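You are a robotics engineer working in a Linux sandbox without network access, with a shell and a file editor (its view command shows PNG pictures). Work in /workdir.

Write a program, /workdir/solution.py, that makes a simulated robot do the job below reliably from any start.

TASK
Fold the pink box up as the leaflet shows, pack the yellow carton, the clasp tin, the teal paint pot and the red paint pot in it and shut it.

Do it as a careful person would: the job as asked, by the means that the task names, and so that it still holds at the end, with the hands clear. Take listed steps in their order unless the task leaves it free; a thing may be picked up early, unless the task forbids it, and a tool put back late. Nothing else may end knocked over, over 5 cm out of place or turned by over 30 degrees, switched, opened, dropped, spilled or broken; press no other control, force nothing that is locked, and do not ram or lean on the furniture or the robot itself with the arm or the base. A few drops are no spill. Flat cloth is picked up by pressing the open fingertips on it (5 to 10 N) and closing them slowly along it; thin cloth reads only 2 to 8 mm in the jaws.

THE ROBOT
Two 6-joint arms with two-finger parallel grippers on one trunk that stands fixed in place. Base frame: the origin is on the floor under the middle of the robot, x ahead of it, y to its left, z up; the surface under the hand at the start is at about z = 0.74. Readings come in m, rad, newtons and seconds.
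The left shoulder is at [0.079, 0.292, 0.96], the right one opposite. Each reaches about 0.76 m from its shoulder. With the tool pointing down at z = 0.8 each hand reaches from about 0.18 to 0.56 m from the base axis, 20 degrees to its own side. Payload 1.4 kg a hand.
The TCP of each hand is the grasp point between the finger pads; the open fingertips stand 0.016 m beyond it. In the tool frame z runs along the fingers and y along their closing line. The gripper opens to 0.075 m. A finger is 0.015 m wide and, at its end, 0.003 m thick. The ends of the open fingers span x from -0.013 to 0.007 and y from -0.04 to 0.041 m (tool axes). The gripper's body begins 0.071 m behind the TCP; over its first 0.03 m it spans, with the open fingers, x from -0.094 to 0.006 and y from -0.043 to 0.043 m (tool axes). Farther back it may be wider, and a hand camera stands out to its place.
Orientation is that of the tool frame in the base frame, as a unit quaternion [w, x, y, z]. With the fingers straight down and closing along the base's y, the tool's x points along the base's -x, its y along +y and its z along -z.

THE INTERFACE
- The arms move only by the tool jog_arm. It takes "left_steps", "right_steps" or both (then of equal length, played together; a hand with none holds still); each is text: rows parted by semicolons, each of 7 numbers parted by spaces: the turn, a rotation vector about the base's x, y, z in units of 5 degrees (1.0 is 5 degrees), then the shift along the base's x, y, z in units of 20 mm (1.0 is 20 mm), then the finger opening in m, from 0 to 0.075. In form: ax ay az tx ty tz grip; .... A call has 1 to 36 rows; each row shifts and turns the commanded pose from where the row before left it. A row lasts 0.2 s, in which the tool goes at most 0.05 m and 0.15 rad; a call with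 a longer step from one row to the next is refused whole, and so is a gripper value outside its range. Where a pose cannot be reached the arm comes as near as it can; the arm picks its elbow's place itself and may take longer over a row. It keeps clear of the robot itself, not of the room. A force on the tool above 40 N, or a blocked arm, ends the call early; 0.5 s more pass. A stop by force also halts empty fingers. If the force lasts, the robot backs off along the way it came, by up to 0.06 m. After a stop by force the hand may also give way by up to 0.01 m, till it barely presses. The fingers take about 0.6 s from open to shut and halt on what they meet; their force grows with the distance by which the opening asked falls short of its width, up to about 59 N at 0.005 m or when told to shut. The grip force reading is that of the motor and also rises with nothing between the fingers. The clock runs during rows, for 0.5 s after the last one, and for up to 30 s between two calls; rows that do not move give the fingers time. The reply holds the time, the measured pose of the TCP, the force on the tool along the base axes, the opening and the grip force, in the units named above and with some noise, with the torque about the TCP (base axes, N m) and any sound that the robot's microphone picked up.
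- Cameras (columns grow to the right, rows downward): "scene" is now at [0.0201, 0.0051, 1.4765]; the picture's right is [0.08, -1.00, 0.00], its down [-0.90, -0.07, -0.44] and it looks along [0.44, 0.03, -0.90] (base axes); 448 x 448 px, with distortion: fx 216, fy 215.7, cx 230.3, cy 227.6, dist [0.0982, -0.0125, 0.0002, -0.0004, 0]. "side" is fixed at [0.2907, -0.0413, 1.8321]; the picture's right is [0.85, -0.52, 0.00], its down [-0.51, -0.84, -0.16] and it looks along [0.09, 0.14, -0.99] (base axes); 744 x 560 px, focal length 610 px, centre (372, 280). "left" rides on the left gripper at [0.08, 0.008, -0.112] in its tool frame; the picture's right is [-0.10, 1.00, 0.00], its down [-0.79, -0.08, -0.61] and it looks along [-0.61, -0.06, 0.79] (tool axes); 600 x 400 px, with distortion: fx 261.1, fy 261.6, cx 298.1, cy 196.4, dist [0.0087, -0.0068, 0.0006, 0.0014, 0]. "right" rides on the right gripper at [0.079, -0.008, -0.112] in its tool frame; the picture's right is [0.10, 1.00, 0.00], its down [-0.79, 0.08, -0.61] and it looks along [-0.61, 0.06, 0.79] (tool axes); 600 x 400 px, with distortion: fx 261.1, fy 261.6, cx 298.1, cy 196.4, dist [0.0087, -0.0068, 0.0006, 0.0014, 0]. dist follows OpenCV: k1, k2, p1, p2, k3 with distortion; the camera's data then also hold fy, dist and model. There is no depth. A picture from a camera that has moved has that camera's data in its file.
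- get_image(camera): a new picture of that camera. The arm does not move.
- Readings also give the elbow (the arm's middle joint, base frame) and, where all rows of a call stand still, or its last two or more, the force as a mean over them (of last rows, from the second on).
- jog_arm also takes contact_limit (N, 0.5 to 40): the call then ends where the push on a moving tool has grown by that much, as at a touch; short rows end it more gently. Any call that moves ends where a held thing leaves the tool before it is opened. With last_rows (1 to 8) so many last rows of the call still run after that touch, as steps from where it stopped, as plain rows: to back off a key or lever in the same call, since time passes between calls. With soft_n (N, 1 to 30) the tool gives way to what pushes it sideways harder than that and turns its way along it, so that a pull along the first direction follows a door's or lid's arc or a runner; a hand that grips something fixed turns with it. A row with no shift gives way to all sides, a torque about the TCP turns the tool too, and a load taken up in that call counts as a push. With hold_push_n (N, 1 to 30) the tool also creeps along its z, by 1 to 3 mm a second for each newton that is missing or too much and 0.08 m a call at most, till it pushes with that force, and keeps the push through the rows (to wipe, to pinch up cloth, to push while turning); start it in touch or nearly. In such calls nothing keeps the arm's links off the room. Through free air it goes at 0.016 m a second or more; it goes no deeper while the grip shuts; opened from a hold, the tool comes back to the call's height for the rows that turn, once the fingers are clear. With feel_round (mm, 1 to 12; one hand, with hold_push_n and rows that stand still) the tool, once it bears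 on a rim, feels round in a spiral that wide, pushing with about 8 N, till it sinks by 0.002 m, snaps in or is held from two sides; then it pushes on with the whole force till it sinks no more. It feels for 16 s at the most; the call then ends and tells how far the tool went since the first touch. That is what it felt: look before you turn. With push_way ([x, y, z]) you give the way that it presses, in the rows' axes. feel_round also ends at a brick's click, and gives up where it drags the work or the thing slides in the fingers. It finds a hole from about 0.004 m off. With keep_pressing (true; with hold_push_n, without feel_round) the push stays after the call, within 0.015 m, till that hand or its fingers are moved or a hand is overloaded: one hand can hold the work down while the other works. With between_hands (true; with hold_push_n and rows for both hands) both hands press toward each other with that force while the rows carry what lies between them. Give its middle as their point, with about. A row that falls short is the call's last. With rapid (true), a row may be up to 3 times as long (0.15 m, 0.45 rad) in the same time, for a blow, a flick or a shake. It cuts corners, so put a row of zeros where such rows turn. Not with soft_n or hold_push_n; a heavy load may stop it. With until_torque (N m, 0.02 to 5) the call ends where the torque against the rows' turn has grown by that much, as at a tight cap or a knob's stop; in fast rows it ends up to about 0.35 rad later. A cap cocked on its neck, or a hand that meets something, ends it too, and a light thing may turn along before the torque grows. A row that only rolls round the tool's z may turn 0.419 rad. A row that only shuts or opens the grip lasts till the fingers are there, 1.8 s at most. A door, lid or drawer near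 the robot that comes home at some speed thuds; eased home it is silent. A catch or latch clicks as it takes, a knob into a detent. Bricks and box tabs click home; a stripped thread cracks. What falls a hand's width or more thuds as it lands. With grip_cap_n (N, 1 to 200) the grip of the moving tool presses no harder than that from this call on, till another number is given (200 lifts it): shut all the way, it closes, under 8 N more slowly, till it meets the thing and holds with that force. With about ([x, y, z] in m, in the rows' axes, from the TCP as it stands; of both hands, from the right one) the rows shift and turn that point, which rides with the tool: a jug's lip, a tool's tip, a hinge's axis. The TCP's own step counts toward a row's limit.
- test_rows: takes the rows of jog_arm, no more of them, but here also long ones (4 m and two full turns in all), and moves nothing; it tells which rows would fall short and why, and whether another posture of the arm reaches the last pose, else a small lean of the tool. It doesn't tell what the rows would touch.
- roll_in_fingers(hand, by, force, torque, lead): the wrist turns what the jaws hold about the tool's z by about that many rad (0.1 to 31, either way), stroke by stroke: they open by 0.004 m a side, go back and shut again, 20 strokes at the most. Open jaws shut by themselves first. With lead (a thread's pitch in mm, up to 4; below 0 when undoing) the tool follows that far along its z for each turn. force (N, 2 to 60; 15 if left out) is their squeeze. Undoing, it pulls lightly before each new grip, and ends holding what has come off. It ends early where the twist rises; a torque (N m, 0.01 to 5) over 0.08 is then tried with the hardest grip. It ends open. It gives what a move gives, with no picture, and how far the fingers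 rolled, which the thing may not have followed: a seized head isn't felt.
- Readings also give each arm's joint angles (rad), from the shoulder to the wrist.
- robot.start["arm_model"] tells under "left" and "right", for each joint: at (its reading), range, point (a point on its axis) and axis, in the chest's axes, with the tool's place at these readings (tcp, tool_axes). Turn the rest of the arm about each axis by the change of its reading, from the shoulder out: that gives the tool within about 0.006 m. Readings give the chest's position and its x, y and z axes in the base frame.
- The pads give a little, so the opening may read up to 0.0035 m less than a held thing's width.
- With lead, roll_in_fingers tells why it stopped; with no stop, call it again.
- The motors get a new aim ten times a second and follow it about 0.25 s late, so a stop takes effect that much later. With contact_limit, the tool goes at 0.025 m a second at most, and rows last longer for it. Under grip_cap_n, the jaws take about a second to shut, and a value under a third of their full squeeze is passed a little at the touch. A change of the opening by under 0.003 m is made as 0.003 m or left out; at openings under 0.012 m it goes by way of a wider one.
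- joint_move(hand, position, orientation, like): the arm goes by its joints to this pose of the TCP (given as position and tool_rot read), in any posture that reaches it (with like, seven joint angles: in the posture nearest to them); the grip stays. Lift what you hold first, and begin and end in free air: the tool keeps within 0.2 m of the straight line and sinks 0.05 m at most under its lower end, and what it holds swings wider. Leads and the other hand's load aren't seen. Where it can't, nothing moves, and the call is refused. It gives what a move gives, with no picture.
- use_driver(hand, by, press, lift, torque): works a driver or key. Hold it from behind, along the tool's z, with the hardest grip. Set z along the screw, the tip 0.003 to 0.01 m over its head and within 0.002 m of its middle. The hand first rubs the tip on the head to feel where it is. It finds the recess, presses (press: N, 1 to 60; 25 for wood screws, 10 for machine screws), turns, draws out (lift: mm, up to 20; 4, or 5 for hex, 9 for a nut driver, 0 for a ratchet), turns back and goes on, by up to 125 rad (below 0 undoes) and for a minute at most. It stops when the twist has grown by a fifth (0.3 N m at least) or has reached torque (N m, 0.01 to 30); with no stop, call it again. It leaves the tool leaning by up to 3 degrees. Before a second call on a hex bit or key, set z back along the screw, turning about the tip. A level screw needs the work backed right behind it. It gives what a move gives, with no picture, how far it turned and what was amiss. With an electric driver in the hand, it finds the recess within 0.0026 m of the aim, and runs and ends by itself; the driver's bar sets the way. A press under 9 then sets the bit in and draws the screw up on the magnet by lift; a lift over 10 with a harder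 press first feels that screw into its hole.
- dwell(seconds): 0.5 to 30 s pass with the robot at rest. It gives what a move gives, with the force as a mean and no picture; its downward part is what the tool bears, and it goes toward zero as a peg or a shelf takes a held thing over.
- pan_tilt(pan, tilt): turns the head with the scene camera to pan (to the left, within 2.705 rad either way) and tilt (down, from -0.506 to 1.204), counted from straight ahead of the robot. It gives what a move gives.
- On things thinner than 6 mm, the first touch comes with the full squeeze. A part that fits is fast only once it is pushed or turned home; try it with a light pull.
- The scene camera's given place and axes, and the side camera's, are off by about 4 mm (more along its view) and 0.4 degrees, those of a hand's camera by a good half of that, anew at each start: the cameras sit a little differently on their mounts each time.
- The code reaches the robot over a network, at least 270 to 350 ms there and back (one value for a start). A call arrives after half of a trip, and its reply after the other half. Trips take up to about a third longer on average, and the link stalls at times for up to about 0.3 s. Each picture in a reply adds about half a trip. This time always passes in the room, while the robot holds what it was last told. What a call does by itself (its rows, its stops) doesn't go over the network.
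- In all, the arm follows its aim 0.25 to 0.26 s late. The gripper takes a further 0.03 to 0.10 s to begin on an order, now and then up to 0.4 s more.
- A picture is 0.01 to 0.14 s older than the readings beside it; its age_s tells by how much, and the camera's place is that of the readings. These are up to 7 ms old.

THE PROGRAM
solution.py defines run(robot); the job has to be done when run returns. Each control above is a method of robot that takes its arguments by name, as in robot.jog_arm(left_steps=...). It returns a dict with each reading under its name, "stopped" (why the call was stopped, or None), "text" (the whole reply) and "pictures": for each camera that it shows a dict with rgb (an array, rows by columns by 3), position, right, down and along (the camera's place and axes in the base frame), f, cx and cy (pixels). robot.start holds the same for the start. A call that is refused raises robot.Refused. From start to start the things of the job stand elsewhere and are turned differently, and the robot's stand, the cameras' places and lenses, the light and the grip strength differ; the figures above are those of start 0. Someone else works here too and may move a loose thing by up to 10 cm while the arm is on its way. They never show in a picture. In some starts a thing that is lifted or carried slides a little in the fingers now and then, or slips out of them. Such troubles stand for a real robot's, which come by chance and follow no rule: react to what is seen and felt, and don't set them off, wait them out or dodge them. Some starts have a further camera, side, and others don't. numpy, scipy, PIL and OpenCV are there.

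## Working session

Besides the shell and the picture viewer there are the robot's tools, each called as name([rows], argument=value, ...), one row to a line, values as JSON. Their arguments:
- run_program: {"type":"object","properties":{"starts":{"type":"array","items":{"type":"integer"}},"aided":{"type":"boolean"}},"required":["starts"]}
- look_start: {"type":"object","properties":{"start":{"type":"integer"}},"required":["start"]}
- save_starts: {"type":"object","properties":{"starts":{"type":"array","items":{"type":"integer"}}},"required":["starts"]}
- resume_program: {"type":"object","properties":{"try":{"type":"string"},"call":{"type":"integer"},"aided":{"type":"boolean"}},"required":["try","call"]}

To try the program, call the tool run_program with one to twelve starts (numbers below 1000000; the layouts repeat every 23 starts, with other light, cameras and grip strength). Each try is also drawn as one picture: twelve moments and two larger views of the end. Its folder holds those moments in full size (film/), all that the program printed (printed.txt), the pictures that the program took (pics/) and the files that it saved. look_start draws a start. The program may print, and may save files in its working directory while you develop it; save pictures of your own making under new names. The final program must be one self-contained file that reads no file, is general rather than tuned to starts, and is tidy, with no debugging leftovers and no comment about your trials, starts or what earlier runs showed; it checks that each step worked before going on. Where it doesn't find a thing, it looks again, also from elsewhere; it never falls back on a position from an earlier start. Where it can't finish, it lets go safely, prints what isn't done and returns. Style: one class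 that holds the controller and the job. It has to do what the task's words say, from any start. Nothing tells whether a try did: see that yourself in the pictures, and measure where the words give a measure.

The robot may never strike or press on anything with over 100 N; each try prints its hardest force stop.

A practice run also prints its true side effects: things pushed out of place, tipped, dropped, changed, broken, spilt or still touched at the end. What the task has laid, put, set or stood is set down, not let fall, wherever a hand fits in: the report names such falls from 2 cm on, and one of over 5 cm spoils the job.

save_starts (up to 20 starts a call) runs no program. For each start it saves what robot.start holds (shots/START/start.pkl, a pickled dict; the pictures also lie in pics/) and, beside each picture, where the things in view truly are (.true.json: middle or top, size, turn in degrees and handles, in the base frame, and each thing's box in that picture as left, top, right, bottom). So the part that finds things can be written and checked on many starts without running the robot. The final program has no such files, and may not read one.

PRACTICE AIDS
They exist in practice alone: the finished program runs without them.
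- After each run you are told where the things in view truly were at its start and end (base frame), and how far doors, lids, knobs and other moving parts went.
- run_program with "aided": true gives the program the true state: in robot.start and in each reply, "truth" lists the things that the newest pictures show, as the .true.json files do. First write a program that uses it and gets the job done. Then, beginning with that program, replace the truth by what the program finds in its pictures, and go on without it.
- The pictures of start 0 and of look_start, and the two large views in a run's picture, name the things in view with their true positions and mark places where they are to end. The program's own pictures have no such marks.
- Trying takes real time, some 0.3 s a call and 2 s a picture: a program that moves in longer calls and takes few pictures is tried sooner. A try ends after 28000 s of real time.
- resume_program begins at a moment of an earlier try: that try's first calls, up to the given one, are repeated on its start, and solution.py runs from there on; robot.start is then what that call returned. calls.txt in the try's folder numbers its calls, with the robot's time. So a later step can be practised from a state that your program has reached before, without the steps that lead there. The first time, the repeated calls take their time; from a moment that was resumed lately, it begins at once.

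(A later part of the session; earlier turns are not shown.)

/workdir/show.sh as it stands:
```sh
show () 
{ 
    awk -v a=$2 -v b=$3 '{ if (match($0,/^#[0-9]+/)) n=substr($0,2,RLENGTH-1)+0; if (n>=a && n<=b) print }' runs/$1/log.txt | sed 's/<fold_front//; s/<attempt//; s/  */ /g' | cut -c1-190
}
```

```bash
cd /workdir && cat src/00_head.py src/10_arm.py src/50_job.py
```

```text
"""Folds the pink mailer box, packs the four things of the kit into it and shuts it.

Lengths are in mm, angles of the card in degrees, joint angles in rad. The world frame is the
robot's base frame lifted to the table top. The box has a frame of its own in the middle of its
floor: u runs across it, v towards the lid.
"""
import itertools
import re
from collections import namedtuple
from contextlib import suppress
from functools import partial

import cv2
import numpy as np
from scipy import ndimage
from scipy.optimize import least_squares
from scipy.spatial.transform import Rotation

EX, EY, EZ = np.eye(3)
ORIGIN = 740.0 * EZ
SIDE = {"left": 1, "right": -1}
OTHER = {"left": "right", "right": "left"}

# The arms.
JOINT_RANGE = np.array([[-2.58, 2.58], [-1.536, 2.059], [0.035, 3.054],
                        [-1.536, 1.536], [0.035, 3.107], [-2.059, 2.059]])
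JOINT_STIFFNESS = 1e3 * np.array([320, 350, 350, 17, 16.5, 10])
JOINT_FRICTION = 1e-3 * np.array([0.7, 1.5, 1.5, 4.5, 4.5, 5.0])
UPPER_ARM, FOREARM, WRIST, ELBOW_KINK = 264.0, 252.24, 74.0, 0.24017
WRIST_TO_TCP = np.array([44.0, 0.0, 166.3])
FINGER_END = 16.0
# What a hand is to do: where its TCP is to be, its tool axes, its opening and the force that it is to exert.
Aim = namedtuple("Aim", "tcp axes grip force")
# A jog row, with the aim, the commanded pose and the joints' last directions that it leaves, and the aims to come.
Row = namedtuple("Row", "text aim pose heading rest")
# Spread of an arm's errors: joint zeros, place of the shoulder, place and turn of its camera.
ARM_SPREAD = np.array([.015, .015, .015, .07, .04, .04, 25, 10, 10, 2, 2, 2, .005, .005, .005])

# Corners of a gripper from the middle of its fingertips: x, y outside the finger, z (tool axes).
GRIPPER = np.array([(7, 3, 0), (-13, 3, 0), (6, 12, -28), (-40, 12, -28), (6, 33, -62), (-94, 33, -80),
                    (6, 38, -114), (-94, 38, -120), (82, -10, -128), (105, -10, -146)])
TRUNK_FRONT, TRUNK_TOP, SHOULDER_RADIUS = 157.0, 124.0, 75.0

# The things to pack: the hand that takes each, its size, the sums of log red, green and blue by which it
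# stands out from the table, how far its shape alone counts from near, its place and heading in the box,
# and how far beside that place it comes down. The lid's wings need the room along the side walls.
Thing = namedtuple("Thing", "hand length width height tints shape slot beside")
THINGS = {
    "yellow carton": Thing("right", 85, 48, 26, [(3, 3, -3)], 0.6, (27, 20, 0), 0),
    "clasp tin": Thing("right", 50, 50, 22, [(3, 3, 3)], 1.0, (-41, 20, 0), -6),
    "teal paint pot": Thing("left", 34, 34, 32, [(-4, 4, 0), (-4, -2, 6)], 0.5, (-32, -29, -90), 0),
    "red paint pot": Thing("left", 34, 34, 32, [(4, -4, 0), (6, 10, -16)], 0.5, (32, -29, -90), 0),
}
PACKING_PITCHES = (16, 24, 32)
ALL_PITCHES = (-24, -16, -8, 0, 8, 16, 24, 32, 41, 50)

# The map of the table, and how far out the trunk hides the table from the head.
CELL, MAP_LOW, MAP_HIGH, HIDDEN = 4.0, (150, -620), (860, 620), 200.0

# The blank: each panel with its parent, a point of its crease, the way out from it, its corners.
CARD = 2.5
Panel = namedtuple("Panel", "parent crease out corners")


def across(near_width, near, far_width, far):
    """Corners of a panel that lies across the middle line of the blank."""
    return [(-near_width, near), (near_width, near), (far_width, far), (-far_width, far)]


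PANELS = {
    "floor": Panel(None, (0, 0), (0, 1), across(86.5, -71.5, 86.5, 71.5)),
    "front wall": Panel("floor", (0, -71.5), (0, -1), across(87.5, -71.5, 87.5, -116.6)),
    "wall top": Panel("front wall", (0, -116.6), (0, -1), across(84, -116.6, 84, -123.4)),
    "inner wall": Panel("wall top", (0, -123.4), (0, -1), across(84, -123.4, 81.5, -167)),
    "back wall": Panel("floor", (0, 71.5), (0, 1), across(87.5, 71.5, 87.5, 116.6)),
    "lid": Panel("back wall", (0, 116.6), (0, 1), across(82, 116.6, 82, 250)),
    "flap": Panel("lid", (0, 250), (0, 1), across(77, 250, 66, 288)),
}
for _name, _parent, _crease, _out, _corners in [
        ("side", "floor", (86.5, 0), (1, 0), [(86.5, -68.2), (132, -68.2), (132, 68.2), (86.5, 68.2)]),
        ("front ear", "{} side", (110, -68.2), (0, -1),
         [(89.5, -68.2), (130, -68.2), (130, -106), (120, -127), (89.5, -127)]),
        ("back ear", "{} side", (110, 68.2), (0, 1),
         [(89.5, 68.2), (130, 68.2), (130, 101), (120, 121.5), (89.5, 121.5)]),
        ("wing", "lid", (82, 183), (1, 0),
         [(82, 123.5), (94, 127.5), (104, 138), (119.5, 165), (119.5, 229), (82, 244.4)]),
        ("tab", "inner wall", (48, -167), (0, -1), [(31, -167), (64.5, -167), (64, -170), (31.5, -170)])]:
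    for _hand, _side in SIDE.items():
        _flip = np.array([-_side, 1])
        PANELS[f"{_hand} {_name}"] = Panel(_parent.format(_hand), _crease * _flip, _out * _flip, _corners * _flip)

SIDES_UP = {f"{hand} {name}": angle for hand in SIDE for name, angle in (("side", 90), ("front ear", 90), ("back ear", 88))}
TRAY = {**SIDES_UP, "front wall": 90, "wall top": 81, "inner wall": 99}
SPRUNG = {"front wall": 48, "wall top": 54, "inner wall": 55}
SHUT, AJAR = {"back wall": 88, "lid": 93, "flap": 86}, {"back wall": 45, "lid": 42, "flap": 55}

# Where the box stands for each part of the work (x, y from the lane, turn), how far it is folded when
# it gets there, and the room that the hands need beside it (from and to in u, from and to in v).
Station = namedtuple("Station", "place folds room")
STATIONS = {
    "sides": Station((372, 0, -90), {}, (-215, 215, -5, 90)),
    "front": Station((414, 0, -45), SIDES_UP, (-60, 25, -250, 0)),
    "wings": Station((350, 0, -90), TRAY, (-220, 220, 180, 270)),
    "lid": Station((400, 60, -180), TRAY, (-80, 5, 0, 390)),
}
PIVOT = 60.0
# Points near the blank's rim by which it is drawn over the table.
HOLDS = [(0, -140), (0, 266)] + [(side * u, v) for side in (1, -1) for u, v in
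                                 ((108, -95), (108, 0), (108, 92), (98, 195), (55, -140), (45, 266), (50, 0), (50, 150))]


class Stuck(Exception):
    """The job cannot go on."""


def turn(vector):
    """Rotation matrix of a rotation vector."""
    return cv2.Rodrigues(np.asarray(vector, float))[0]


def turn_of(matrix):
    """Rotation vector of a rotation matrix."""
    return Rotation.from_matrix(matrix).as_rotvec()


def about(axis, degrees):
    return turn(np.asarray(axis) * np.radians(degrees))


def unit(vectors):
    return vectors / np.maximum(np.linalg.norm(vectors, axis=-1, keepdims=True), 1e-9)


def flat(point, z=0.0):
    """The point over or under the given one at height z."""
    return np.array([point[0], point[1], z], float)


def polar(degrees):
    return np.array([np.cos(np.radians(degrees)), np.sin(np.radians(degrees))])


def wrap(degrees, period=360):
    return (degrees + period / 2) % period - period / 2


class BoxPacker:
    """Drives both arms, reads the cameras and does the job."""

    def __init__(self, robot):
        self.robot = robot
        self.reading = robot.start
        self.skew = {hand: np.zeros(15) for hand in SIDE}
        self.mount, self.sent, self.aim, self.lead, self.heading = {}, {}, {}, {}, {}
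        for hand in SIDE:
            self.sync(hand)
            tcp, axes = self.sent[hand]
            eye, view = self.read_place(robot.start["pictures"][hand])
            self.mount[hand] = axes.T @ (eye - tcp), axes.T @ view
        self.place = np.zeros(3)
        self.folds = dict.fromkeys(PANELS, 0.0)
        self.rims = self.borders()
        self.things, self.packed, self.last = {}, {}, {}
        self.misses = {name: [] for name in THINGS}
        self.table, self.lane, self.clicks = None, 0.0, 0
        self.glare = dict.fromkeys(SIDE, 0.0)

    # ------------------------------------------------------------------ kinematics

    @staticmethod
    def forward(hand, q):
        """TCP, tool axes and Jacobian of an ideal arm at these joint angles."""
        side = SIDE[hand]
        radial = flat(polar(np.degrees(-side * q[0])))
        level = np.array([-radial[1], radial[0], 0])
        base = np.array([60.0, 300 * side, 220])
        shoulder = base + 20 * radial
        slopes = q[1], q[1] + q[2] - ELBOW_KINK, q[1] + q[2] + q[3]
        upper, lower, last = (radial * np.sin(a) + EZ * np.cos(a) for a in slopes)
        elbow = shoulder + UPPER_ARM * upper
        cuff = elbow + FOREARM * lower
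        wrist = cuff + WRIST * last
        pivot = np.cross(last, level)
        z = last * np.sin(q[4]) - side * level * np.cos(q[4])
        x = -turn(-side * z * q[5]) @ pivot
        axes = np.column_stack([x, np.cross(z, x), z])
        tcp = wrist + axes @ WRIST_TO_TCP
        joints = np.array([-side * EZ, level, level, level, side * pivot, -side * z])
        arms = tcp - np.array([base, shoulder, elbow, cuff, wrist, wrist])
        return tcp, axes, np.hstack([np.cross(joints, arms), joints]).T

    @staticmethod
    def inverse(hand, tcp, axes):
        """Joint angles of an ideal arm for this pose; the elbow is nearly straight where it is too far."""
        side = SIDE[hand]
        wrist = tcp - axes @ WRIST_TO_TCP - (60, 300 * side, 220)
        radial = unit(flat(wrist))
        level = np.array([-radial[1], radial[0], 0])
        z = axes[:, 2]
        pitch = np.arctan2(z @ radial, -z[2])
        out, up = wrist @ radial - 20 - WRIST * np.sin(pitch), wrist[2] + WRIST * np.cos(pitch)
        bend = np.arccos(np.clip((out ** 2 + up ** 2 - UPPER_ARM ** 2 - FOREARM ** 2)
                                 / (2 * UPPER_ARM * FOREARM), -1, 0.985))
        lift = np.arctan2(out, up) - np.arctan2(FOREARM * np.sin(bend), UPPER_ARM + FOREARM * np.cos(bend))
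        pivot = radial * np.cos(pitch) + EZ * np.sin(pitch)
        roll = np.arctan2(np.cross(pivot, axes[:, 0]) @ z, -pivot @ axes[:, 0])
        return np.array([-side * np.arctan2(radial[1], radial[0]), lift, bend + ELBOW_KINK,
                         np.pi - pitch - lift - bend - ELBOW_KINK,
                         np.pi / 2 + side * np.arcsin(z @ level), side * roll])

    def angles(self, hand):
        """The joint angles as they are read."""
        tcp = 1e3 * np.array(self.reading[hand + "_position"]) - ORIGIN
        axes = Rotation.from_quat(np.roll(self.reading[hand + "_tool_rot"], -1)).as_matrix()
        return self.inverse(hand, tcp, axes)

    def true_pose(self, hand, q=None, skew=None):
        """Where the tool truly is at these readings (the present ones by default)."""
        skew = self.skew[hand] if skew is None else skew
        tcp, axes, _ = self.forward(hand, (self.angles(hand) if q is None else q) + skew[:6])
        return tcp + skew[6:9], axes

    def joints(self, hand, aim):
        """The readings at which the tool truly is at its aim."""
        return self.inverse(hand, aim.tcp - self.skew[hand][6:9], aim.axes) - self.skew[hand][:6]

    def slack(self, hand, aim):
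        """How far the arm is from its joint limits and from full stretch at this aim (rad)."""
        q = self.joints(hand, aim)
        return min(*(q - JOINT_RANGE[:, 0]), *(JOINT_RANGE[:, 1] - q), (q[2] - ELBOW_KINK - 0.25) / 2)

    # ------------------------------------------------------------------ moving

    @staticmethod
    def stance(hand, out, tilt=0.0, pitch=0.0):
        """Tool axes with the jaws closing along `out`.

        The hand leans towards `out` by `tilt` and towards its camera by `pitch`. The camera is on
        the robot's side or on the hand's own.
        """
        camera = np.cross(EZ, out)
        camera = camera * np.sign(camera @ (-1, 0.7 * SIDE[hand], 0))
        upright = np.column_stack([camera, np.cross(camera, EZ), -EZ])
        return about(np.cross(EZ, out), tilt) @ about(np.cross(EZ, camera), pitch) @ upright

    @staticmethod
    def tip_at(point, axes, grip=0.0, finger=None, force=(0, 0, 0)):
        """The aim that puts a fingertip at a point: the one on the side `finger`, else their middle."""
        shift = 0 if finger is None else np.sign(axes[:, 1] @ finger) * grip / 2
        return Aim(point - axes @ (0, shift, FINGER_END), axes, grip, np.array(force, float))

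    def tip(self, hand, finger=None):
        """Where that fingertip is now."""
        tcp, axes = self.true_pose(hand)
        return tcp - self.tip_at(np.zeros(3), axes, self.opening(hand), finger).tcp

    def opening(self, hand):
        return 1e3 * self.reading[hand + "_gripper_width"]

    def sync(self, hand):
        """Takes the measured pose for the commanded one."""
        self.sent[hand] = self.forward(hand, self.angles(hand))[:2]
        grip = self.aim[hand].grip if hand in self.aim else min(75.0, self.opening(hand))
        self.aim[hand] = Aim(*self.true_pose(hand), grip, np.zeros(3))
        self.lead[hand], self.heading[hand] = np.zeros(6), np.zeros(6)

    def rows(self, hand, aims, speed):
        """The jog rows along straight lines through the aims, made up for the give and friction of the joints."""
        rows, start, (tcp, axes), heading = [], self.aim[hand], self.sent[hand], self.heading[hand]
        before = self.joints(hand, start)
        for index, end in enumerate(aims):
            swing = turn_of(end.axes @ start.axes.T)
            count = max(1, int(np.ceil(max(np.linalg.norm(end.tcp - start.tcp) / (0.2 * speed),
                                           np.linalg.norm(swing) / 0.14))))
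            for part in np.arange(1, count + 1) / count:
                aim = Aim(start.tcp + part * (end.tcp - start.tcp), turn(part * swing) @ start.axes,
                          start.grip + part * (end.grip - start.grip), start.force + part * (end.force - start.force))
                q = self.joints(hand, aim)
                heading, before = np.clip(heading + (q - before) / 0.002, -1, 1), q
                load = np.r_[aim.force, np.cross(FINGER_END * aim.axes[:, 2], aim.force)] @ self.forward(hand, q)[2]
                q = q + self.lead[hand] + JOINT_FRICTION * heading + load / JOINT_STIFFNESS
                next_tcp, next_axes, _ = self.forward(hand, np.clip(q, *(JOINT_RANGE + (0.02, -0.02)).T))
                step = np.r_[np.degrees(turn_of(next_axes @ axes.T)) / 5, (next_tcp - tcp) / 20]
                split = int(max(np.linalg.norm(step[:3]) / 1.7, np.linalg.norm(step[3:]) / 2.45)) + 1
                text = " ".join(f"{x:.4f}" for x in (*step / split, aim.grip / 1e3))
                tcp, axes = next_tcp, next_axes
                rows += [Row(text, aim, (tcp, axes), heading, aims[index:])] * split
            start = end
        return rows

    def move(self, paths, speed=200.0, laden=False, **options):
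        """Takes each hand in `paths` through its aims; tells whether they got there unhindered.

        Card that springs out of the fingers ends a call, too. Unless the hand is `laden`, it goes on then.
        """
        rows = {hand: self.rows(hand, aims, speed) for hand, aims in paths.items()}
        length = max(map(len, rows.values()))
        for own in rows.values():
            own += [own[-1]._replace(text=f"0 0 0 0 0 0 {own[-1].aim.grip / 1e3:.4f}")] * (length - len(own))
        for first in range(0, length, 36):
            steps = {hand + "_steps": ";".join(row.text for row in own[first:first + 36]) for hand, own in rows.items()}
            self.reading = self.robot.jog_arm(**steps, **options)
            self.clicks += self.reading["text"].count("click")
            ended = re.search(r"(?:stopped in|out of reach.*?) row (\d+)", self.reading["text"])
            last = {hand: own[:first + (int(ended[1]) if ended else 36)][-1] for hand, own in rows.items()}
            for hand, row in last.items():
                _, self.aim[hand], self.sent[hand], self.heading[hand], _ = row
            if self.reading["stopped"]:
                onward = "left the tool" in self.reading["text"] and not laden
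                rest = {hand: [aim] for hand, aim in self.aim.items() if hand not in paths and aim.force.any()}
                rest.update({hand: row.rest for hand, row in last.items() if onward})
                for hand in SIDE:
                    self.sync(hand)
                return bool(rest) and self.move(rest, speed, **options) and onward
            if ended:
                return False
        return True

    def go(self, hand, *aims, **options):
        return self.move({hand: aims}, **options)

    def shifted(self, hand, shift, **changes):
        """The hand's present aim, shifted and without force."""
        aim = self.aim[hand]
        return aim._replace(**{"tcp": aim.tcp + shift, "force": np.zeros(3), **changes})

    def route(self, hand, goal, over):
        """Aims that lead to the goal by the joints, with the TCP at least `over` high on the way."""
        ends = [aim._replace(tcp=flat(aim.tcp, max(over, aim.tcp[2])), force=np.zeros(3))
                for aim in (self.aim[hand], goal)]
        first, last = (self.joints(hand, aim) for aim in ends)
        count = 1 + int(max(np.linalg.norm(ends[1].tcp - ends[0].tcp) / 35,
                            np.linalg.norm(turn_of(ends[1].axes @ ends[0].axes.T)) / 0.13))
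        aims = ends[:1] if ends[0].tcp[2] > self.aim[hand].tcp[2] + 1 else []
        for part in np.arange(1, count + 1) / count:
            tcp, axes = self.true_pose(hand, first + part * (last - first))
            aims.append(goal._replace(tcp=flat(tcp, max(tcp[2], over)), axes=axes, force=np.zeros(3)))
        return aims + [goal]

    def travel(self, goals, over=110.0):
        """Brings each hand in `goals` to its aim through free air."""
        for _ in range(2):
            for hand in goals:
                self.lead[hand] = np.zeros(6)
            arrived = self.move({hand: self.route(hand, goal, over) for hand, goal in goals.items()})
            astray = [hand for hand, goal in goals.items() if not arrived or self.error(hand) > 6.5
                      or np.abs(self.joints(hand, goal) - self.angles(hand)).max() > 0.025]
            for hand in astray:
                self.sync(hand)
            if not arrived:
                raise Stuck("an arm was stopped on its way")
            if not astray:
                return

    def error(self, hand):
        return np.linalg.norm(self.true_pose(hand)[0] - self.aim[hand].tcp)

    def settle(self, *hands, within=0.8):
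        """Makes up for what the soft joints fall short of the aim."""
        for _ in range(3):
            off = [hand for hand in hands if self.error(hand) > within]
            if not off:
                return
            for hand in off:
                short = np.clip(self.joints(hand, self.aim[hand]) - self.angles(hand), -0.03, 0.03)
                self.lead[hand] += 0.75 * short
                self.heading[hand] = np.clip(self.heading[hand] + np.clip(short / 0.002, -1.2, 1.2), -1, 1)
            self.move({hand: [self.aim[hand]] for hand in off})

    def parked(self, hand):
        return Aim(np.array([250.0, 280 * SIDE[hand], 280]), self.stance(hand, EY, pitch=20),
                   self.aim[hand].grip, np.zeros(3))

    def park(self, *hands):
        goals = {hand: self.parked(hand) for hand in hands
                 if np.linalg.norm(self.aim[hand].tcp - self.parked(hand).tcp) > 20}
        if goals:
            self.travel(goals, over=130)

    def swing_aside(self):
        """Both hands from their parking places to where they hide nothing from the head camera."""
        aims = {}
        for hand, side in SIDE.items():
            swing, base = about(EZ, 45 * side), np.array([60.0, 300 * side, 0])
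            aim = self.parked(hand)
            aims[hand] = aim._replace(tcp=base + swing @ (aim.tcp - base), axes=swing @ aim.axes)
        self.travel(aims)

    # ------------------------------------------------------------------ the job

    def survey(self):
        """Finds the blank and the things, and calibrates the hands on the blank."""
        for pan in 0, -0.3, 0.3:
            if self.find_box(self.overview(pan)) and self.calibrate():
                break
        else:
            raise Stuck("the blank cannot be seen")
        picture = self.overview()
        self.table = self.bare_table(picture)
        if not self.find_things(picture):
            self.seek_things()
        self.last = dict(self.things)
        self.table = self.bridged(self.bare_table(picture), 36)
        self.choose_lane()

    def showing(self, picture):
        """How clearly a picture shows each thing at its place in the box."""
        self.things = {name: self.slot(name) for name in THINGS}
        return {name: self.match(picture, name, place, 13, 1.3)[1] for name, place in self.things.items()}

    def pack_all(self):
        """Packs the things; those that then do not show in the box are looked for on the table."""
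        self.seek_things()
        for _ in range(3):
            for name in THINGS:
                if name not in self.packed:
                    self.pack(name)
            self.packed = {name: self.slot(name) for name, score in self.showing(self.look(0, 30)).items() if score > 0.3}
            if len(self.packed) < len(THINGS):
                self.find_things(self.overview())
                places = {name: self.things.get(name, self.slot(name)) for name in THINGS}
                self.packed = {name: place for name, place in places.items() if self.inside(place)}
            if len(self.packed) == len(THINGS):
                return
        raise Stuck("the things would not stay in the box")

    def close(self):
        """Shuts the lid; it stays down by itself only with its flap inside the front wall."""
        if self.folds["back wall"] > 30:
            self.look(0, 0, "back wall", "lid", guesses=(SHUT, AJAR))
        self.folds.update(AJAR)
        self.swing_lid("right")
        self.tuck_flap("left")
        picture = self.look(0, 0, "back wall", "lid", guesses=(SHUT, AJAR))
        self.note("showing", self.showing(picture))
        if self.folds["back wall"] + self.folds["lid"] < 170 or np.mean(list(self.showing(picture).values())) > 0.45:
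            raise Stuck("the lid did not stay shut")

    def steps(self):
        return {"finding the blank and the things": self.survey, "clearing the way": self.clear_the_way,
                "laying the blank straight": self.lay_blank, "raising the side walls": self.fold_sides,
                "turning the ears in": self.fold_ears, "making the front wall": self.fold_front,
                "folding the wings": self.fold_wings, "folding the flap": self.fold_flap,
                "packing the things": self.pack_all, "shutting the lid": self.close}

    def withdraw(self):
        """Lets go of everything and takes the hands out of the way."""
        for hand in SIDE:
            with suppress(Stuck, self.robot.Refused):
                self.sync(hand)
                self.release(hand, min(75.0, self.opening(hand) + 20))
        for hand in SIDE:
            with suppress(Stuck, self.robot.Refused):
                self.park(hand)

    def attempt(self, step):
        """Does a step, and begins it afresh if it gets stuck; tells whether it was done."""
        for _ in range(3):
            try:
                step()
                return True
            except (Stuck, self.robot.Refused, ValueError) as trouble:
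                print("Trouble:", trouble)
                self.withdraw()
        return False

    def work(self):
        left = list(itertools.dropwhile(lambda step: self.attempt(step[1]), self.steps().items()))
        self.withdraw()
        print("Not done: " + ", ".join(name for name, _ in left) if left else "The box is folded, packed and shut.")

    def note(self, *words):
        pass
```

```bash
cd /workdir && cat devlib.py && cat ed.py && cat rs.py
```

```text
"""development wrapper: builds box.py from src/, counts calls, prints truth, saves/restores state"""
import glob,pickle,os,sys,numpy as np,cv2,time,importlib.util
from PIL import Image
np.set_printoptions(precision=1,suppress=True,linewidth=220)
SRC=''.join(open(f).read() for f in sorted(glob.glob('/workdir/src/*.py')))
import types,linecache
box=types.ModuleType('box'); sys.modules['box']=box
linecache.cache['box.py']=(len(SRC),None,SRC.splitlines(True),'box.py')
exec(compile(SRC,'box.py','exec'),box.__dict__)
from box import *
AB={'left side':'LS','right side':'RS','left front ear':'LFE','right front ear':'RFE','left back ear':'LBE','right back ear':'RBE','front wall':'FW','wall top':'WT','inner wall':'IW','back wall':'BW','lid':'LID','left wing':'LW','right wing':'RW','flap':'FL'}
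_LOG=[None]
def log(*a):
    if _LOG[0] is None: _LOG[0]=open('log.txt','w')
    print(*a,file=_LOG[0],flush=True)
class Proxy:
    watch=False
    def __init__(s,robot): s.r=robot; s.start=robot.start; s.n=0; s.T={}; s.Refused=robot.Refused; s.note(robot.start); s.t=robot.start['t']; s.said=None
    def note(s,r):
        t=r.get('truth') or []
        s.fresh=t['things'] if isinstance(t,dict) else t
        for x in s.fresh:
            o=s.T.get(x['name'])
            if o and s.watch and x['name'] in list(THINGS)+['pink box'] and np.linalg.norm(np.subtract(o['centre'],x['centre']))>0.02: log('   !! #%d %s moved %s -> %s'%(s.n,x['name'],o['centre'],x['centre']))
        for x in s.fresh: s.T[x['name'].replace('pink box ','').replace('lid wing','wing').replace('lid flap','flap')]=x
    def __getattr__(s,k):
        def f(**kw):
            r=getattr(s.r,k)(**kw); s.n+=1; s.note(r); s.t=r.get('t',s.t); s.last=r
            ex=[l for l in r['text'].split('\n') if l and not l.startswith(('t:','left_','right_','chest','head','left joints','right joints','stops so far'))]
            if ex and k!='get_image': log('   >> #%d'%s.n,' | '.join(ex)[:260])
            return r
        return f
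class Dev(BoxPacker):
    def __init__(s,robot):
        p=Proxy(robot); s.log=[]; s.said={}; s.clicks=0
        if robot.start['t']>0.5:
            q=np.r_[robot.start['left_joint angles'],robot.start['right_joint angles']]
            fs=glob.glob('/workdir/states/%d_*.pkl'%round(robot.start['t']))+glob.glob('/workdir/states/%d_*.pkl'%(round(robot.start['t'])-1))
            d,f=min((np.abs(pickle.load(open(f,'rb'))['q']-q).max()-1e-12*os.path.getmtime(f),f) for f in fs)
            st=pickle.load(open(f,'rb')); s.__dict__.update(st['d']); p.n=st['n']; p.T={**st['T'],**p.T}; p.start=dict(robot.start,pictures=st['pics'])
            s.__dict__.setdefault('last',dict(s.things)); s.__dict__.setdefault('misses',{k:[] for k in THINGS}); s.packed={k:s.things[k] for k in s.packed}; s.robot=p; s.reading=robot.start; s.rims=s.borders(); log('resumed',st['name'],'#',p.n,'dq %.4f'%d)
        else: super().__init__(p)
    def mark(s,name):
        s.said={}
        s.reading=s.robot.dwell(seconds=0.5)
        d={k:v for k,v in s.__dict__.items() if k not in('robot','reading','log','said')}
        pics={k:dict(v,rgb=np.broadcast_to(np.uint8(0),v['rgb'].shape)) for k,v in s.robot.start['pictures'].items()}
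        pickle.dump(dict(d=d,n=s.robot.n,name=name,T=s.robot.T,pics=pics,q=np.r_[s.reading['left_joint angles'],s.reading['right_joint angles']]),open('/workdir/states/%d_%d.pkl'%(round(s.reading['t']),time.time_ns()),'wb'))
        log('== MARK',name,'call',s.robot.n,'t%.0f'%s.robot.t,s.tr())
    def tr(s):
        now={x['name'] for x in s.robot.fresh}; T=s.robot.T
        o=' '.join('%s=%.0f'%(a,T[k]['now']) for k,a in AB.items() if k in T and T[k]['name'] in now and abs(T[k]['now']-s.said.get(k,0))>1.5)
        s.said.update({k:T[k]['now'] for k in AB if k in T and abs(T[k]['now']-s.said.get(k,0))>1.5})
        b=T.get('pink box')
        return o+(' | %.0f %.0f %.0f y%.0f t%s'%(*np.array(b['centre'])*1e3-ORIGIN,b['yaw'],b['tilt']) if b and 'pink box' in now else '')
    fine=()
    def move(s,paths,*a,**k):
        f=sys._getframe(1)
        while f.f_code.co_name in('go','insist'): f=f.f_back
        if f.f_code.co_name in s.fine and max(map(len,paths.values()))>1 and len(paths)==1:
            (h,aims),=paths.items()
            return all(s.move({h:[a]},**k) for i,a in enumerate(aims) if i==0 or a is not aims[i-1])
        ok=super().move(paths,*a,**k)
        names=[]; f=sys._getframe(1)
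        while f and f.f_code.co_filename=='box.py': names.append('%s'%f.f_code.co_name); f=f.f_back
        names=[n for n in names if n not in('go','insist')]
        s.show(*paths,tag='<'.join(names[:3])+('' if ok else ' STOP'))
        return ok
    def note(s,*w):
        if w[0]=='head' and w[3]>0.6: return
        log('   note',*[np.round(x,2) if isinstance(x,float) else x for x in w],*(['T',tplace(s,w[1])] if len(w)>1 and isinstance(w[1],str) and w[1] in s.robot.T and 'yaw' in s.robot.T[w[1]] else []))
    def measure(s,picture,names):
        ok=super().measure(picture,names); T=s.robot.T
        log('   LOOK #%d'%s.robot.n,'share %.2f'%ok,s.place,*(['err',s.place-tplace(s,'pink box')] if 'pink box' in T else []),' '.join('%s %.0f/%s'%(AB[k],s.folds[k],'%.0f'%T[k]['now'] if k in T else '?') for k in names))
        return ok
    def withdraw(s):
        import traceback
        if sys.exc_info()[0]: log('   TROUBLE #%d'%s.robot.n,repr(sys.exc_info()[1]),[x.name for x in traceback.extract_tb(sys.exc_info()[2])])
        super().withdraw()
    def loc(s,p): return about(EZ,-s.place[2])@(p-flat(s.place))
    def show(s,*hands,tag='',finger=None):
        o=[]
        for h in hands:
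            o.append('%s tip %s err %s F %s w%.0f'%(h[0],s.loc(s.tip(h,finger)),about(EZ,-s.place[2])@(s.true_pose(h)[0]-s.aim[h].tcp),np.round(about(EZ,-s.place[2])@s.reading[h+'_contact_force']).astype(int),s.opening(h)))
        log('#%d t%.0f %s'%(s.robot.n,s.robot.t,tag),*o,s.tr())
    def draw(s,picture,place,folds):
        im=picture['rgb'].copy(); _,_,px,_,lone=s.edges(picture,s.frames(place,folds))
        for u,l in zip(px,lone): cv2.circle(im,tuple(int(round(v)) for v in u),1,(0,200,0) if l else (0,0,255),-1)
        return im
    def shoot(s,camera):
        p=super().shoot(camera); s.last_pic=None
        pickle.dump(dict(pic={k:v for k,v in p.items() if k!='smooth'},place=s.place,folds=s.folds,T=s.robot.T,fresh=[x['name'] for x in s.robot.fresh],cam=camera,aim=s.aim),open('shot_%03d.pkl'%s.robot.n,'wb'))
        return p
def loadshot(f):
    d=pickle.load(open(f,'rb')); d['pic']['smooth']=cv2.GaussianBlur(d['pic']['rgb'].astype(np.float32),(0,0),0.7); return d
def bare():
    b=Dev.__new__(Dev); b.place=np.zeros(3); b.folds=dict.fromkeys(PANELS,0.0); b.rims=b.borders(); b.things={}; return b
def sheet(ims,cols=3,out='/workdir/v/m.png',scale=1):
    ims=[cv2.resize(i,(600,int(i.shape[0]*600/i.shape[1]))) if i.shape[1]!=600 else i for i in ims]; h=max(i.shape[0] for i in ims)
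    ims=[np.pad(i,((0,h-i.shape[0]),(0,0),(0,0))) for i in ims]; ims+=[ims[0]*0]*(-len(ims)%cols)
    im=np.vstack([np.hstack(ims[i:i+cols]) for i in range(0,len(ims),cols)])
    Image.fromarray(cv2.resize(im,None,fx=scale,fy=scale,interpolation=cv2.INTER_AREA)).save(out)
def relocate(d,name,hand,to):
    """dev only: move an item by truth"""
    t=d.robot.T[name]; p=np.array(t['centre'])*1e3-ORIGIN; h=t['size'][2]*1e3; w=t['size'][1]*1e3
    base=np.array([60,300*SIDE[hand],0]); rad=unit(flat(p-base)); pitch=np.clip((np.linalg.norm(flat(p-base))-440)/5,0,38)
    out=about(EZ,t['yaw'])@EY if 'carton' in name else np.cross(EZ,rad)
    R=d.stance(hand,out,0,pitch); a=d.tip_at(flat(p,5),R,min(75,w+24))
    if pitch>5: a=a._replace(tcp=flat(p,max(h/2,17)))
    d.travel({hand:a._replace(tcp=a.tcp+30*EZ)}); d.settle(hand,within=2); d.go(hand,a,speed=80)
    g=a._replace(grip=0); d.go(hand,g,grip_cap_n=15); w2=d.opening(hand)
    to=flat(to,a.tcp[2]); b=g._replace(tcp=to+1*EZ,axes=d.stance(hand,EY,0,pitch))
    d.travel({hand:b._replace(tcp=to+12*EZ)},over=80); d.go(hand,b,speed=40); d.go(hand,b._replace(grip=min(75,w+20)),grip_cap_n=200); d.let_go(hand)
    print(name,'w %.1f'%w2,'->',d.robot.T[name]['centre'],d.robot.T[name]['tilt'])
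def lk(d,hand,u,v,folds,**k):
    n=d.look(hand,u,v,folds,**k); print('look',n,d.place,{AB[k]:round(d.folds[k]) for k in folds},'T:',d.tr())
P0=np.array([[104,7,-145],[105,-20,-146],[82,-20,-133],[-2,15,-59],[3,-53,-62],[3,53,-62],[-88,52,-87],[-94,-55,-80],[6,-59,-114],[6,59,-114],[-69,47,-148],[-94,-55,-120],[0,0,0]],float)
def margin(aim,hand='right'):
    P=P0.copy(); P[4:10,1]+=np.sign(P[4:10,1])*aim.grip/75*17
    if hand=='left': P[:,1]*=-1
    W=aim.tcp+(P+(0,0,16))@aim.axes.T
    return (W[:,0]-157+np.clip(W[:,2]-124,0,None)*3).min()
def state(pat):
    st=pickle.load(open(sorted(glob.glob('/workdir/states/%s_*.pkl'%pat))[-1],'rb')); b=bare(); b.__dict__.update(st['d']); return b

def tplace(d,name):
    t=d.robot.T[name]; return np.array([t['centre'][0]*1e3,t['centre'][1]*1e3,t['yaw']])

def play(robot,first=None,last=None,fine=()):
    import traceback
    d=Dev(robot); d.robot.watch=False; out=[]; d.fine=fine
    steps=list(d.steps().values()); names=[f.__name__ for f in steps]
    k=names.index(first) if first else (names.index(d.done)+1 if hasattr(d,'done') else 0)
    try:
        for f in steps[k:names.index(last)+1 if last else None]:
            n0=d.robot.n
            if not d.attempt(f): raise Stuck('gave up')
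            d.done=f.__name__; d.mark(f.__name__); out.append('%s#%d'%(f.__name__,d.robot.n))
        if not last: d.withdraw()
    except Exception as e:
        log(traceback.format_exc()); out.append('FAIL#%d %s: %r'%(d.robot.n,f.__name__,e))
    print(*out,'t%.0f'%d.robot.t)
    return d

def state_of(run,mark):
    import re
    m=re.search(r'== MARK %s call (\d+) t(\d+)'%mark,open('/workdir/runs/%s/log.txt'%run).read())
    if not m: return None,0
    n,t=int(m[1]),int(m[2]); end=os.path.getmtime('/workdir/runs/%s/log.txt'%run)
    sts=[(abs(os.path.getmtime(f)-end),pickle.load(open(f,'rb'))) for k in (t-1,t,t+1) for f in glob.glob('/workdir/states/%d_*.pkl'%k)]
    st=min((x for x in sts if x[1]['n']==n and x[1]['name']==mark),key=lambda x:x[0])[1]
    b=bare(); b.__dict__.update(st['d']); b.note=lambda *a:None; b.__dict__.setdefault('last',dict(b.things)); b.__dict__.setdefault('misses',{k:[] for k in THINGS}); return b,n
def shots(run,cam=None,after=0):
    for f in sorted(glob.glob('/workdir/runs/%s/shot_*.pkl'%run),key=lambda f:int(f.split('_')[-1][:-4])):
        n=int(f.split('_')[-1][:-4])
        if n>after:
            d=loadshot(f)
            if cam in (None,d['cam']): yield n,d
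def sub(f,a,b,n=1):
    f={'h':'src/00_head.py','a':'src/10_arm.py','s':'src/20_see.py','f':'src/30_fold.py','t':'src/40_things.py','j':'src/50_job.py','d':'devlib.py'}.get(f,f)
    s=open(f).read(); assert a in s,(f,a); open(f,'w').write(s.replace(a,b) if n==0 else s.replace(a,b,n))
def method(f,name,new):
    """replace a whole method (with its decorator)"""
    import re
    f={'h':'src/00_head.py','a':'src/10_arm.py','s':'src/20_see.py','f':'src/30_fold.py','t':'src/40_things.py','j':'src/50_job.py','d':'devlib.py'}.get(f,f)
    s=open(f).read()
    m=re.search(r'(    @staticmethod\n)?    def %s\(.*?(?=\n\n    (?:def |@|# -)|\n\n\n|\n*\Z)'%name,s,re.S); assert m,name
    new=new.strip('\n'); open(f,'w').write(s[:m.start()]+new+s[m.end()+(2 if not new else 0):])
import glob,re,sys
for f in sorted(sum((glob.glob('runs/%s*/log.txt'%a) for a in sys.argv[1:]),[])):
    out=[]; on=False; mx=0; n=0; st={}
    for l in open(f):
        for k,v in re.findall(r'\b(RS|LS|RFE|WT|IW)=(-?\d+)',l): st[k]=int(v)
        if 'MARK fold_sides' in l: out.append('S%s/%s'%(st['LS'],st['RS']))
        if 'MARK fold_ears' in l: on=True; out.append('E%s/%s'%(st['LS'],st['RS'])); continue
        if not on: continue
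        if 'MARK fold_front' in l or 'TROUBLE' in l: out.append('END %s/%s'%(st.get('WT'),st.get('IW'))+(' TROUBLE' if 'TROUBLE' in l else '')); break
        if re.search(r' (latch|press<latch)',l): n+=1
        if 'click' in l: out.append('click%d@%d'%(l.count('click'),n))
        if not n:
            mx=max(mx,st['RFE'])
            m=re.search(r'RS=(\d+)',l)
            if m: out.append(m[1])
        if n==1 and mx: out.append('maxRFE %d'%mx); mx=0
    print(f[5:16],*out)
```

```bash
cd /workdir && ls runs | tail -5; . ./show.sh; python rs.py 077 075 076 074; show 078_start83 215 290
```

```text
077_start94
077_start95
077_start96
077_start97
078_start83
074_start10
075_start10
076_start10
077_start83 S82/81 E78/78 90 82 80 85 91 88 maxRFE 98 END 74/104 TROUBLE
077_start84 S80/83 E77/80 90 84 81 85 90 88 maxRFE 99 click2@4 END 81/98
077_start85 S72/82 E70/79 90 82 80 84 91 maxRFE 98 click2@4 END 82/97
077_start89 S80/82 E77/79 90 83 80 78 83 90 maxRFE 98 click2@4 END 81/98
077_start90 S81/81 E78/78 90 82 80 78 84 90 88 maxRFE 98 click2@4 END 82/97
077_start91 S77/82 E74/78 90 82 80 78 82 90 maxRFE 98 click2@1 END 82/97
077_start92 S82/83 E78/80 90 84 80 84 90 88 maxRFE 98 click2@4 END 82/97
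077_start93 S79/83 E78/80 90 84 82 86 91 maxRFE 97 click2@10 END 82/97
077_start94 S82/84 E79/80 90 84 81 84 90 maxRFE 98 click2@4 END 82/97
077_start95 S71/82 E70/80 90 83 80 84 90 88 maxRFE 98 click2@4 END 83/96
077_start96 S82/81 E79/77 90 82 80 78 82 90 maxRFE 98 END 77/102 TROUBLE
077_start97 S71/84 E69/80 90 84 81 84 90 88 maxRFE 98 click2@4 END 81/98
#216 t420 travel<roll_front r tip [ 20.3 -183.7 7.9] err [-1.8 -4.7 -4. ] F [1 0 2] w0 | 416 -41 3 y-45 t1
#217 t422 travel<roll_front r tip [ 20.3 -185.3 8.2] err [-1.7 -6.4 -3.9] F [2 0 2] w0 | 416 -41 3 y-45 t1
#218 t424 roll_front l tip [-87.4 19.5 75.2] err [-0.7 1.6 -0.8] F [ 0 0 -2] w2 LS=72 | 412 -36 36 y-45 t18
#219 t426 roll_front r tip [ 25.8 -159.4 7.1] err [3.7 3.3 1. ] F [ 0 -2 1] w0 FW=2 | 414 -32 36 y-44 t18
#220 t428 roll_front r tip [ 27.3 -152.3 32.7] err [ 5.2 0.6 -0.3] F [ 1 -3 -4] w0 l tip [-91.6 20.1 11. ] err [-4.7 2.1 -3. ] F [ 2 2 16] w2 LS=90 FW=16 WT=11 IW=9 | 414 -36 1 y-45 t0
#221 t430 roll_front r tip [ 28. -143.7 47. ] err [ 3.8 -1.7 -1.6] F [ 0 0 -5] w0 FW=23 WT=13 IW=11 | 414 -36 1 y-45 t0
#222 t432 roll_front r tip [ 28. -134.7 57.5] err [-0.1 -4.7 -3.4] F [ 1 -4 -2] w9 LFE=85 FW=32 WT=17 IW=13 | 415 -36 1 y-45 t0
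#223 t433 roll_front r tip [ 32.8 -117.9 65.3] err [-0.2 -1.6 -2.1] F [-2 -6 2] w21 LFE=88 FW=52 WT=12 IW=8 | 415 -35 1 y-44 t0
#224 t434 roll_front r tip [ 37.5 -99.8 68.2] err [-0.9 1.3 -0.2] F [-3 -5 2] w34 RS=80 RFE=85 FW=70 WT=11 | 416 -35 1 y-44 t0
#225 t435 roll_front r tip [ 42. -83.5 70.6] err [-0.7 1.1 1. ] F [-2 -6 1] w34 LFE=89 RFE=88 FW=82 IW=6 | 416 -35 1 y-44 t0
#226 t437 roll_front r tip [ 46.2 -68.2 69.9] err [0.4 0.8 0.5] F [-1 -6 1] w37 RFE=92 FW=91 WT=13 IW=8 | 416 -35 1 y-44 t0
#227 t438 roll_front r tip [ 46.8 -53. 57.1] err [0.9 2.3 0.5] F [-1 -6 4] w44 RFE=96 WT=38 IW=13 | 416 -35 1 y-44 t0
#228 t439 roll_front r tip [ 46.7 -47.1 40.3] err [0.8 5.7 1.8] F [-1 -4 4] w50 RS=84 RFE=98 WT=66 | 416 -35 1 y-44 t0
#229 t441 roll_front r tip [ 47.4 -47.1 27.1] err [1.4 6.8 2. ] F [-3 -5 6] w41 RS=90 RFE=93 WT=98 IW=11 | 416 -35 1 y-44 t0
 >> #230 stopped in row 2 (right hand): the held thing left the tool; the commanded pose is now the measured one
#231 t443 move l tip [-90.3 20.4 10.8] err [-3.5 2.4 -3.2] F [ 1 1 13] w2 r tip [ 47.7 -50.4 13.3] err [ 1.6 6.1 -1.1] F [1 1 6] w29 RFE=91 IW=49 | 417 -35 1 y-44 t0
#231 t443 roll_front r tip [ 47.7 -50.4 13.3] err [ 1.6 6.1 -1.1] F [1 1 6] w29 | 417 -35 1 y-44 t0
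#232 t445 roll_front r tip [ 47. -50.9 5.1] err [ 0.9 5.8 -0.9] F [ 1 -1 5] w28 IW=56 | 417 -35 1 y-44 t0
#233 t446 roll_front r tip [ 47.2 -50.5 5.5] err [ 1. 6.2 -0.5] F [ 1 -4 1] w28 | 417 -35 1 y-44 t0
 >> #234 stopped in row 3 (right hand): the held thing left the tool; the commanded pose is now the measured one
#235 t450 move l tip [-91.4 20.8 10.9] err [-4.4 2.8 -3.1] F [ 3 1 15] w2 r tip [ 46.5 -62.5 11.1] err [0.5 2.3 0.1] F [-3 -3 0] w14 LS=92 RS=88 WT=72 IW=101 | 415 -35 3 y-45 t1
#235 t450 latch r tip [ 46.5 -62.5 11.1] err [0.5 2.3 0.1] F [-3 -3 0] w14 | 415 -35 3 y-45 t1
#236 t451 latch r tip [ 45.7 -64. 11.2] err [-0.1 -2.8 0.2] F [-2 -5 0] w9 IW=109 | 415 -35 3 y-45 t1
#237 t452 release<latch l tip [-89.4 18.8 13.2] err [-2.6 0.9 -0.8] F [-4 2 0] w2 | 414 -36 3 y-45 t1
#238 t454 release<latch l tip [-85.5 17.8 12.6] err [ 1.1 -0.1 -1.4] F [1 0 1] w44 | 416 -35 3 y-47 t1
#239 t456 release<latch l tip [-90.9 18.1 79.6] err [-4.2 0.3 -4.4] F [ 2 0 -2] w44 WT=70 | 418 -34 4 y-47 t1
#240 t457 travel<press<latch l tip [-69.3 -67.7 56.9] err [-1.4 0.2 -1.1] F [0 0 3] w0 | 418 -34 3 y-47 t1
#241 t459 settle<press<latch l tip [-68.2 -68.2 56.6] err [-0.1 -0.1 -1.4] F [-3 0 1] w0 | 418 -34 3 y-47 t1
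#242 t461 press<latch l tip [-74.1 -66.6 41.2] err [-5.7 1.3 -6.7] F [-1 -1 5] w0 | 422 -33 3 y-48 t1
#243 t462 latch l tip [-76. -65.5 38.6] err [-7.4 2.3 -9.2] F [-2 -2 15] w0 | 422 -33 3 y-48 t1
#244 t463 latch r tip [ 47.3 -65.6 10.9] err [ 1.3 0.2 -0. ] F [ 1 4 -2] w14 IW=104 | 421 -36 1 y-51 t0
#245 t465 latch r tip [ 45.5 -63.6 11.6] err [-0.2 -2.6 0.5] F [-2 -5 0] w9 LS=90 IW=109 | 422 -34 2 y-50 t0
#246 t466 latch l tip [-79.1 -66.1 36.4] err [-10.3 1.7 -11.4] F [ 0 -1 13] w0 | 422 -34 2 y-50 t0
#247 t468 latch r tip [ 46.8 -66.5 10.8] err [ 0.8 -0.6 -0.1] F [ 2 5 -1] w14 WT=74 IW=105 | 421 -35 2 y-51 t0
#248 t469 latch r tip [ 45.1 -63.2 12. ] err [-0.6 -2.3 1. ] F [-3 -4 0] w9 | 422 -33 2 y-50 t1
#249 t470 latch l tip [-80. -65.4 35.8] err [-11.2 2.4 -12. ] F [ 4 -3 15] w0 | 422 -33 2 y-50 t1
#250 t472 latch r tip [ 47.1 -65.8 11. ] err [1. 0.1 0.1] F [ 1 5 -2] w14 | 421 -34 2 y-50 t0
#251 t473 latch r tip [ 45.7 -62.5 11.5] err [-0. -1.6 0.6] F [-2 -3 1] w9 WT=76 | 422 -32 2 y-50 t1
#252 t474 latch l tip [-80.5 -65.5 35.5] err [-11.7 2.3 -12.3] F [ 1 -1 14] w0 | 422 -32 2 y-50 t0
#253 t476 latch r tip [ 46.8 -65.9 10.8] err [ 0.8 -0. -0.1] F [ 1 4 -1] w14 IW=103 | 421 -34 2 y-51 t0
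#254 t477 latch r tip [ 46.6 -63.3 12.2] err [ 0.9 -2.4 1.1] F [-1 -2 0] w9 | 421 -32 2 y-50 t1
#255 t479 let_go<latch l tip [-69.4 -67.5 90.4] err [-1.3 0.6 -2.6] F [ 3 0 -2] w0 | 421 -32 2 y-50 t1
#256 t480 latch r tip [ 47. -78.2 11.6] err [ 1. -4.7 -0.4] F [ 0 1 -1] w74 | 421 -32 1 y-50 t0
#257 t482 latch r tip [ 46. -77.5 64.9] err [-0.1 -4. -1.1] F [ 0 0 -2] w74 | 421 -32 1 y-50 t0
#258 t483 let_go<latch l tip [-70.1 -67.3 151.9] err [-2. 0.8 -1.1] F [ 2 1 -2] w0 r tip [ 46.8 -77.3 125.5] err [ 0.8 -3.8 -0.5] F [-1 0 -2] w74 | 421 -32 1 y-50 t0
 TROUBLE #258 Stuck('the tabs of the inner wall did not snap in') ['attempt', 'fold_front']
#259 t484 release<withdraw l tip [-70. -67.3 151.9] err [0.1 0. 0. ] F [ 1 0 -2] w0 | 421 -32 1 y-50 t0
#260 t486 release<withdraw l tip [-69.2 -67.7 153.1] err [ 0.9 -0.3 1.2] F [-1 1 -2] w20 | 421 -32 1 y-50 t0
#261 t487 release<withdraw l tip [-68.7 -67.1 223.2] err [1.5 0.2 1.3] F [-2 1 -2] w20 | 421 -32 1 y-50 t0
#262 t488 release<withdraw r tip [ 46.8 -77.1 125.8] err [ 0.1 0.1 -0. ] F [ 0 1 -1] w74 | 421 -32 1 y-50 t0
#263 t489 release<withdraw r tip [ 46.9 -77. 125.9] err [0.1 0.1 0.1] F [ 1 0 -1] w74 | 421 -32 1 y-50 t0
#264 t490 release<withdraw r tip [ 55.7 -59.6 196.5] err [ 8.4 16.5 0.8] F [-1 -2 -2] w74 | 421 -32 1 y-50 t0
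#265 t494 travel<park<withdraw l tip [-335.6 108.5 265.8] err [-1. -0.9 0.8] F [0 0 1] w20 | 421 -32 1 y-50 t0
#266 t498 travel<park<withdraw r tip [ 60. -288.6 265.9] err [ 0.1 -0.5 1. ] F [1 1 2] w74 | 421 -32 1 y-50 t0
#267 t502 travel<glance<look r tip [ -7.3 -33.1 137.5] err [-1. 0.7 1.7] F [1 5 1] w0 | 421 -32 1 y-50 t0
 LOOK #268 share 0.46 [409.7 -33.3 -50.2] err [-11.3 -1.3 -0.2] FW 42/90
 LOOK #268 share 0.75 [422. -24.7 -49.8] err [1. 7.3 0.2] FW 104/90
#269 t506 travel<grasp_side r tip [86.6 19.7 17.5] err [ 0.1 -0.2 3.5] F [ -1 -10 2] w44 | 421 -32 1 y-50 t0
#270 t507 settle<grasp_side r tip [86.9 20.2 13.8] err [ 0.4 0.1 -0.2] F [0 0 1] w44 | 421 -32 1 y-50 t0
#271 t510 grasp_side r tip [86.1 20. 13.3] err [-0.4 -0.1 -0.7] F [1 5 1] w2 | 420 -33 1 y-50 t0
#272 t511 release r tip [86.1 20. 13.3] err [-0.4 -0.1 -0.7] F [1 4 0] w2 | 420 -33 1 y-50 t0
#273 t513 release r tip [86.2 18.9 11.9] err [-0.3 -1.1 -2.1] F [-1 -2 -1] w44 | 420 -33 1 y-50 t0
#274 t514 release r tip [85.3 8.9 79. ] err [ -1.2 -11. -5. ] F [-1 1 -2] w44 | 420 -33 1 y-50 t0
#275 t518 travel<park<grasp_side r tip [ 88.5 -291.2 266.1] err [0.8 0.8 1.2] F [1 2 1] w44 | 420 -33 1 y-50 t0
#276 t522 travel<grasp_side l tip [-85.3 19. 13.8] err [ 1.1 -0.9 -0.2] F [ 1 -1 2] w44 | 420 -33 1 y-50 t0
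#277 t525 grasp_side l tip [-86.1 18.3 12.4] err [ 0.3 -1.7 -1.6] F [0 0 0] w2 | 420 -33 2 y-50 t0
#278 t528 carry l tip [-82.6 -1.5 14.4] err [ 2.4 -1.3 0.4] F [-3 0 -2] w2 | 415 -43 3 y-45 t1
#279 t529 settle<carry l tip [-84.7 -0.8 14.1] err [ 0.4 -0.6 0.1] F [ 5 1 -3] w2 | 414 -42 2 y-45 t0
#280 t532 travel<glance r tip [ 12.6 -35.2 139.2] err [-1.1 -1.3 3.4] F [-1 -6 0] w0 | 413 -42 2 y-45 t1
 LOOK #281 share 0.80 [411.3 -35.8 -44.6] err [-1.7 6.2 0.4] 
#282 t538 travel<roll_front_again r tip [ 40.1 -112.5 80.5] err [-0.6 -2.9 1.6] F [-1 1 3] w75 | 413 -42 3 y-45 t1
#283 t539 travel<roll_front_again r tip [ 41.3 -112.8 75.9] err [ 0.7 -3.2 -3. ] F [0 1 3] w75 | 413 -42 3 y-45 t1
#284 t540 roll_front_again l tip [-88.6 23.6 10.9] err [-3.4 0.4 -3.1] F [-4 0 9] w2 | 413 -39 1 y-45 t0
#285 t542 roll_front_again r tip [ 45.4 -72.3 32.7] err [-0.5 -0.8 -2.3] F [ 0 -2 1] w75 | 413 -39 1 y-45 t0
#286 t544 roll_front_again r tip [ 46.4 -45.4 54.8] err [ 0.4 10.8 6.8] F [-1 -1 -2] w75 | 413 -39 1 y-45 t0
#287 t545 roll_front_again r tip [ 47.6 -34.6 61.6] err [1.5 9. 4.4] F [-1 -3 -3] w72 LS=92 WT=78 IW=101 | 414 -38 4 y-44 t2
#288 t547 roll_front_again r tip [ 48.3 -33.6 51. ] err [ 2.2 12.3 3.5] F [-2 -8 1] w56 | 416 -36 4 y-43 t1
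#289 t548 roll_front_again r tip [ 48.2 -36.3 34.2] err [ 2.1 13.7 0.5] F [-2 -6 1] w46 | 417 -36 1 y-43 t0
#290 t549 roll_front_again r tip [ 47.7 -41.6 18.1] err [ 1.7 12.6 -1. ] F [-1 -5 2] w36 WT=79 | 417 -36 1 y-43 t0
```

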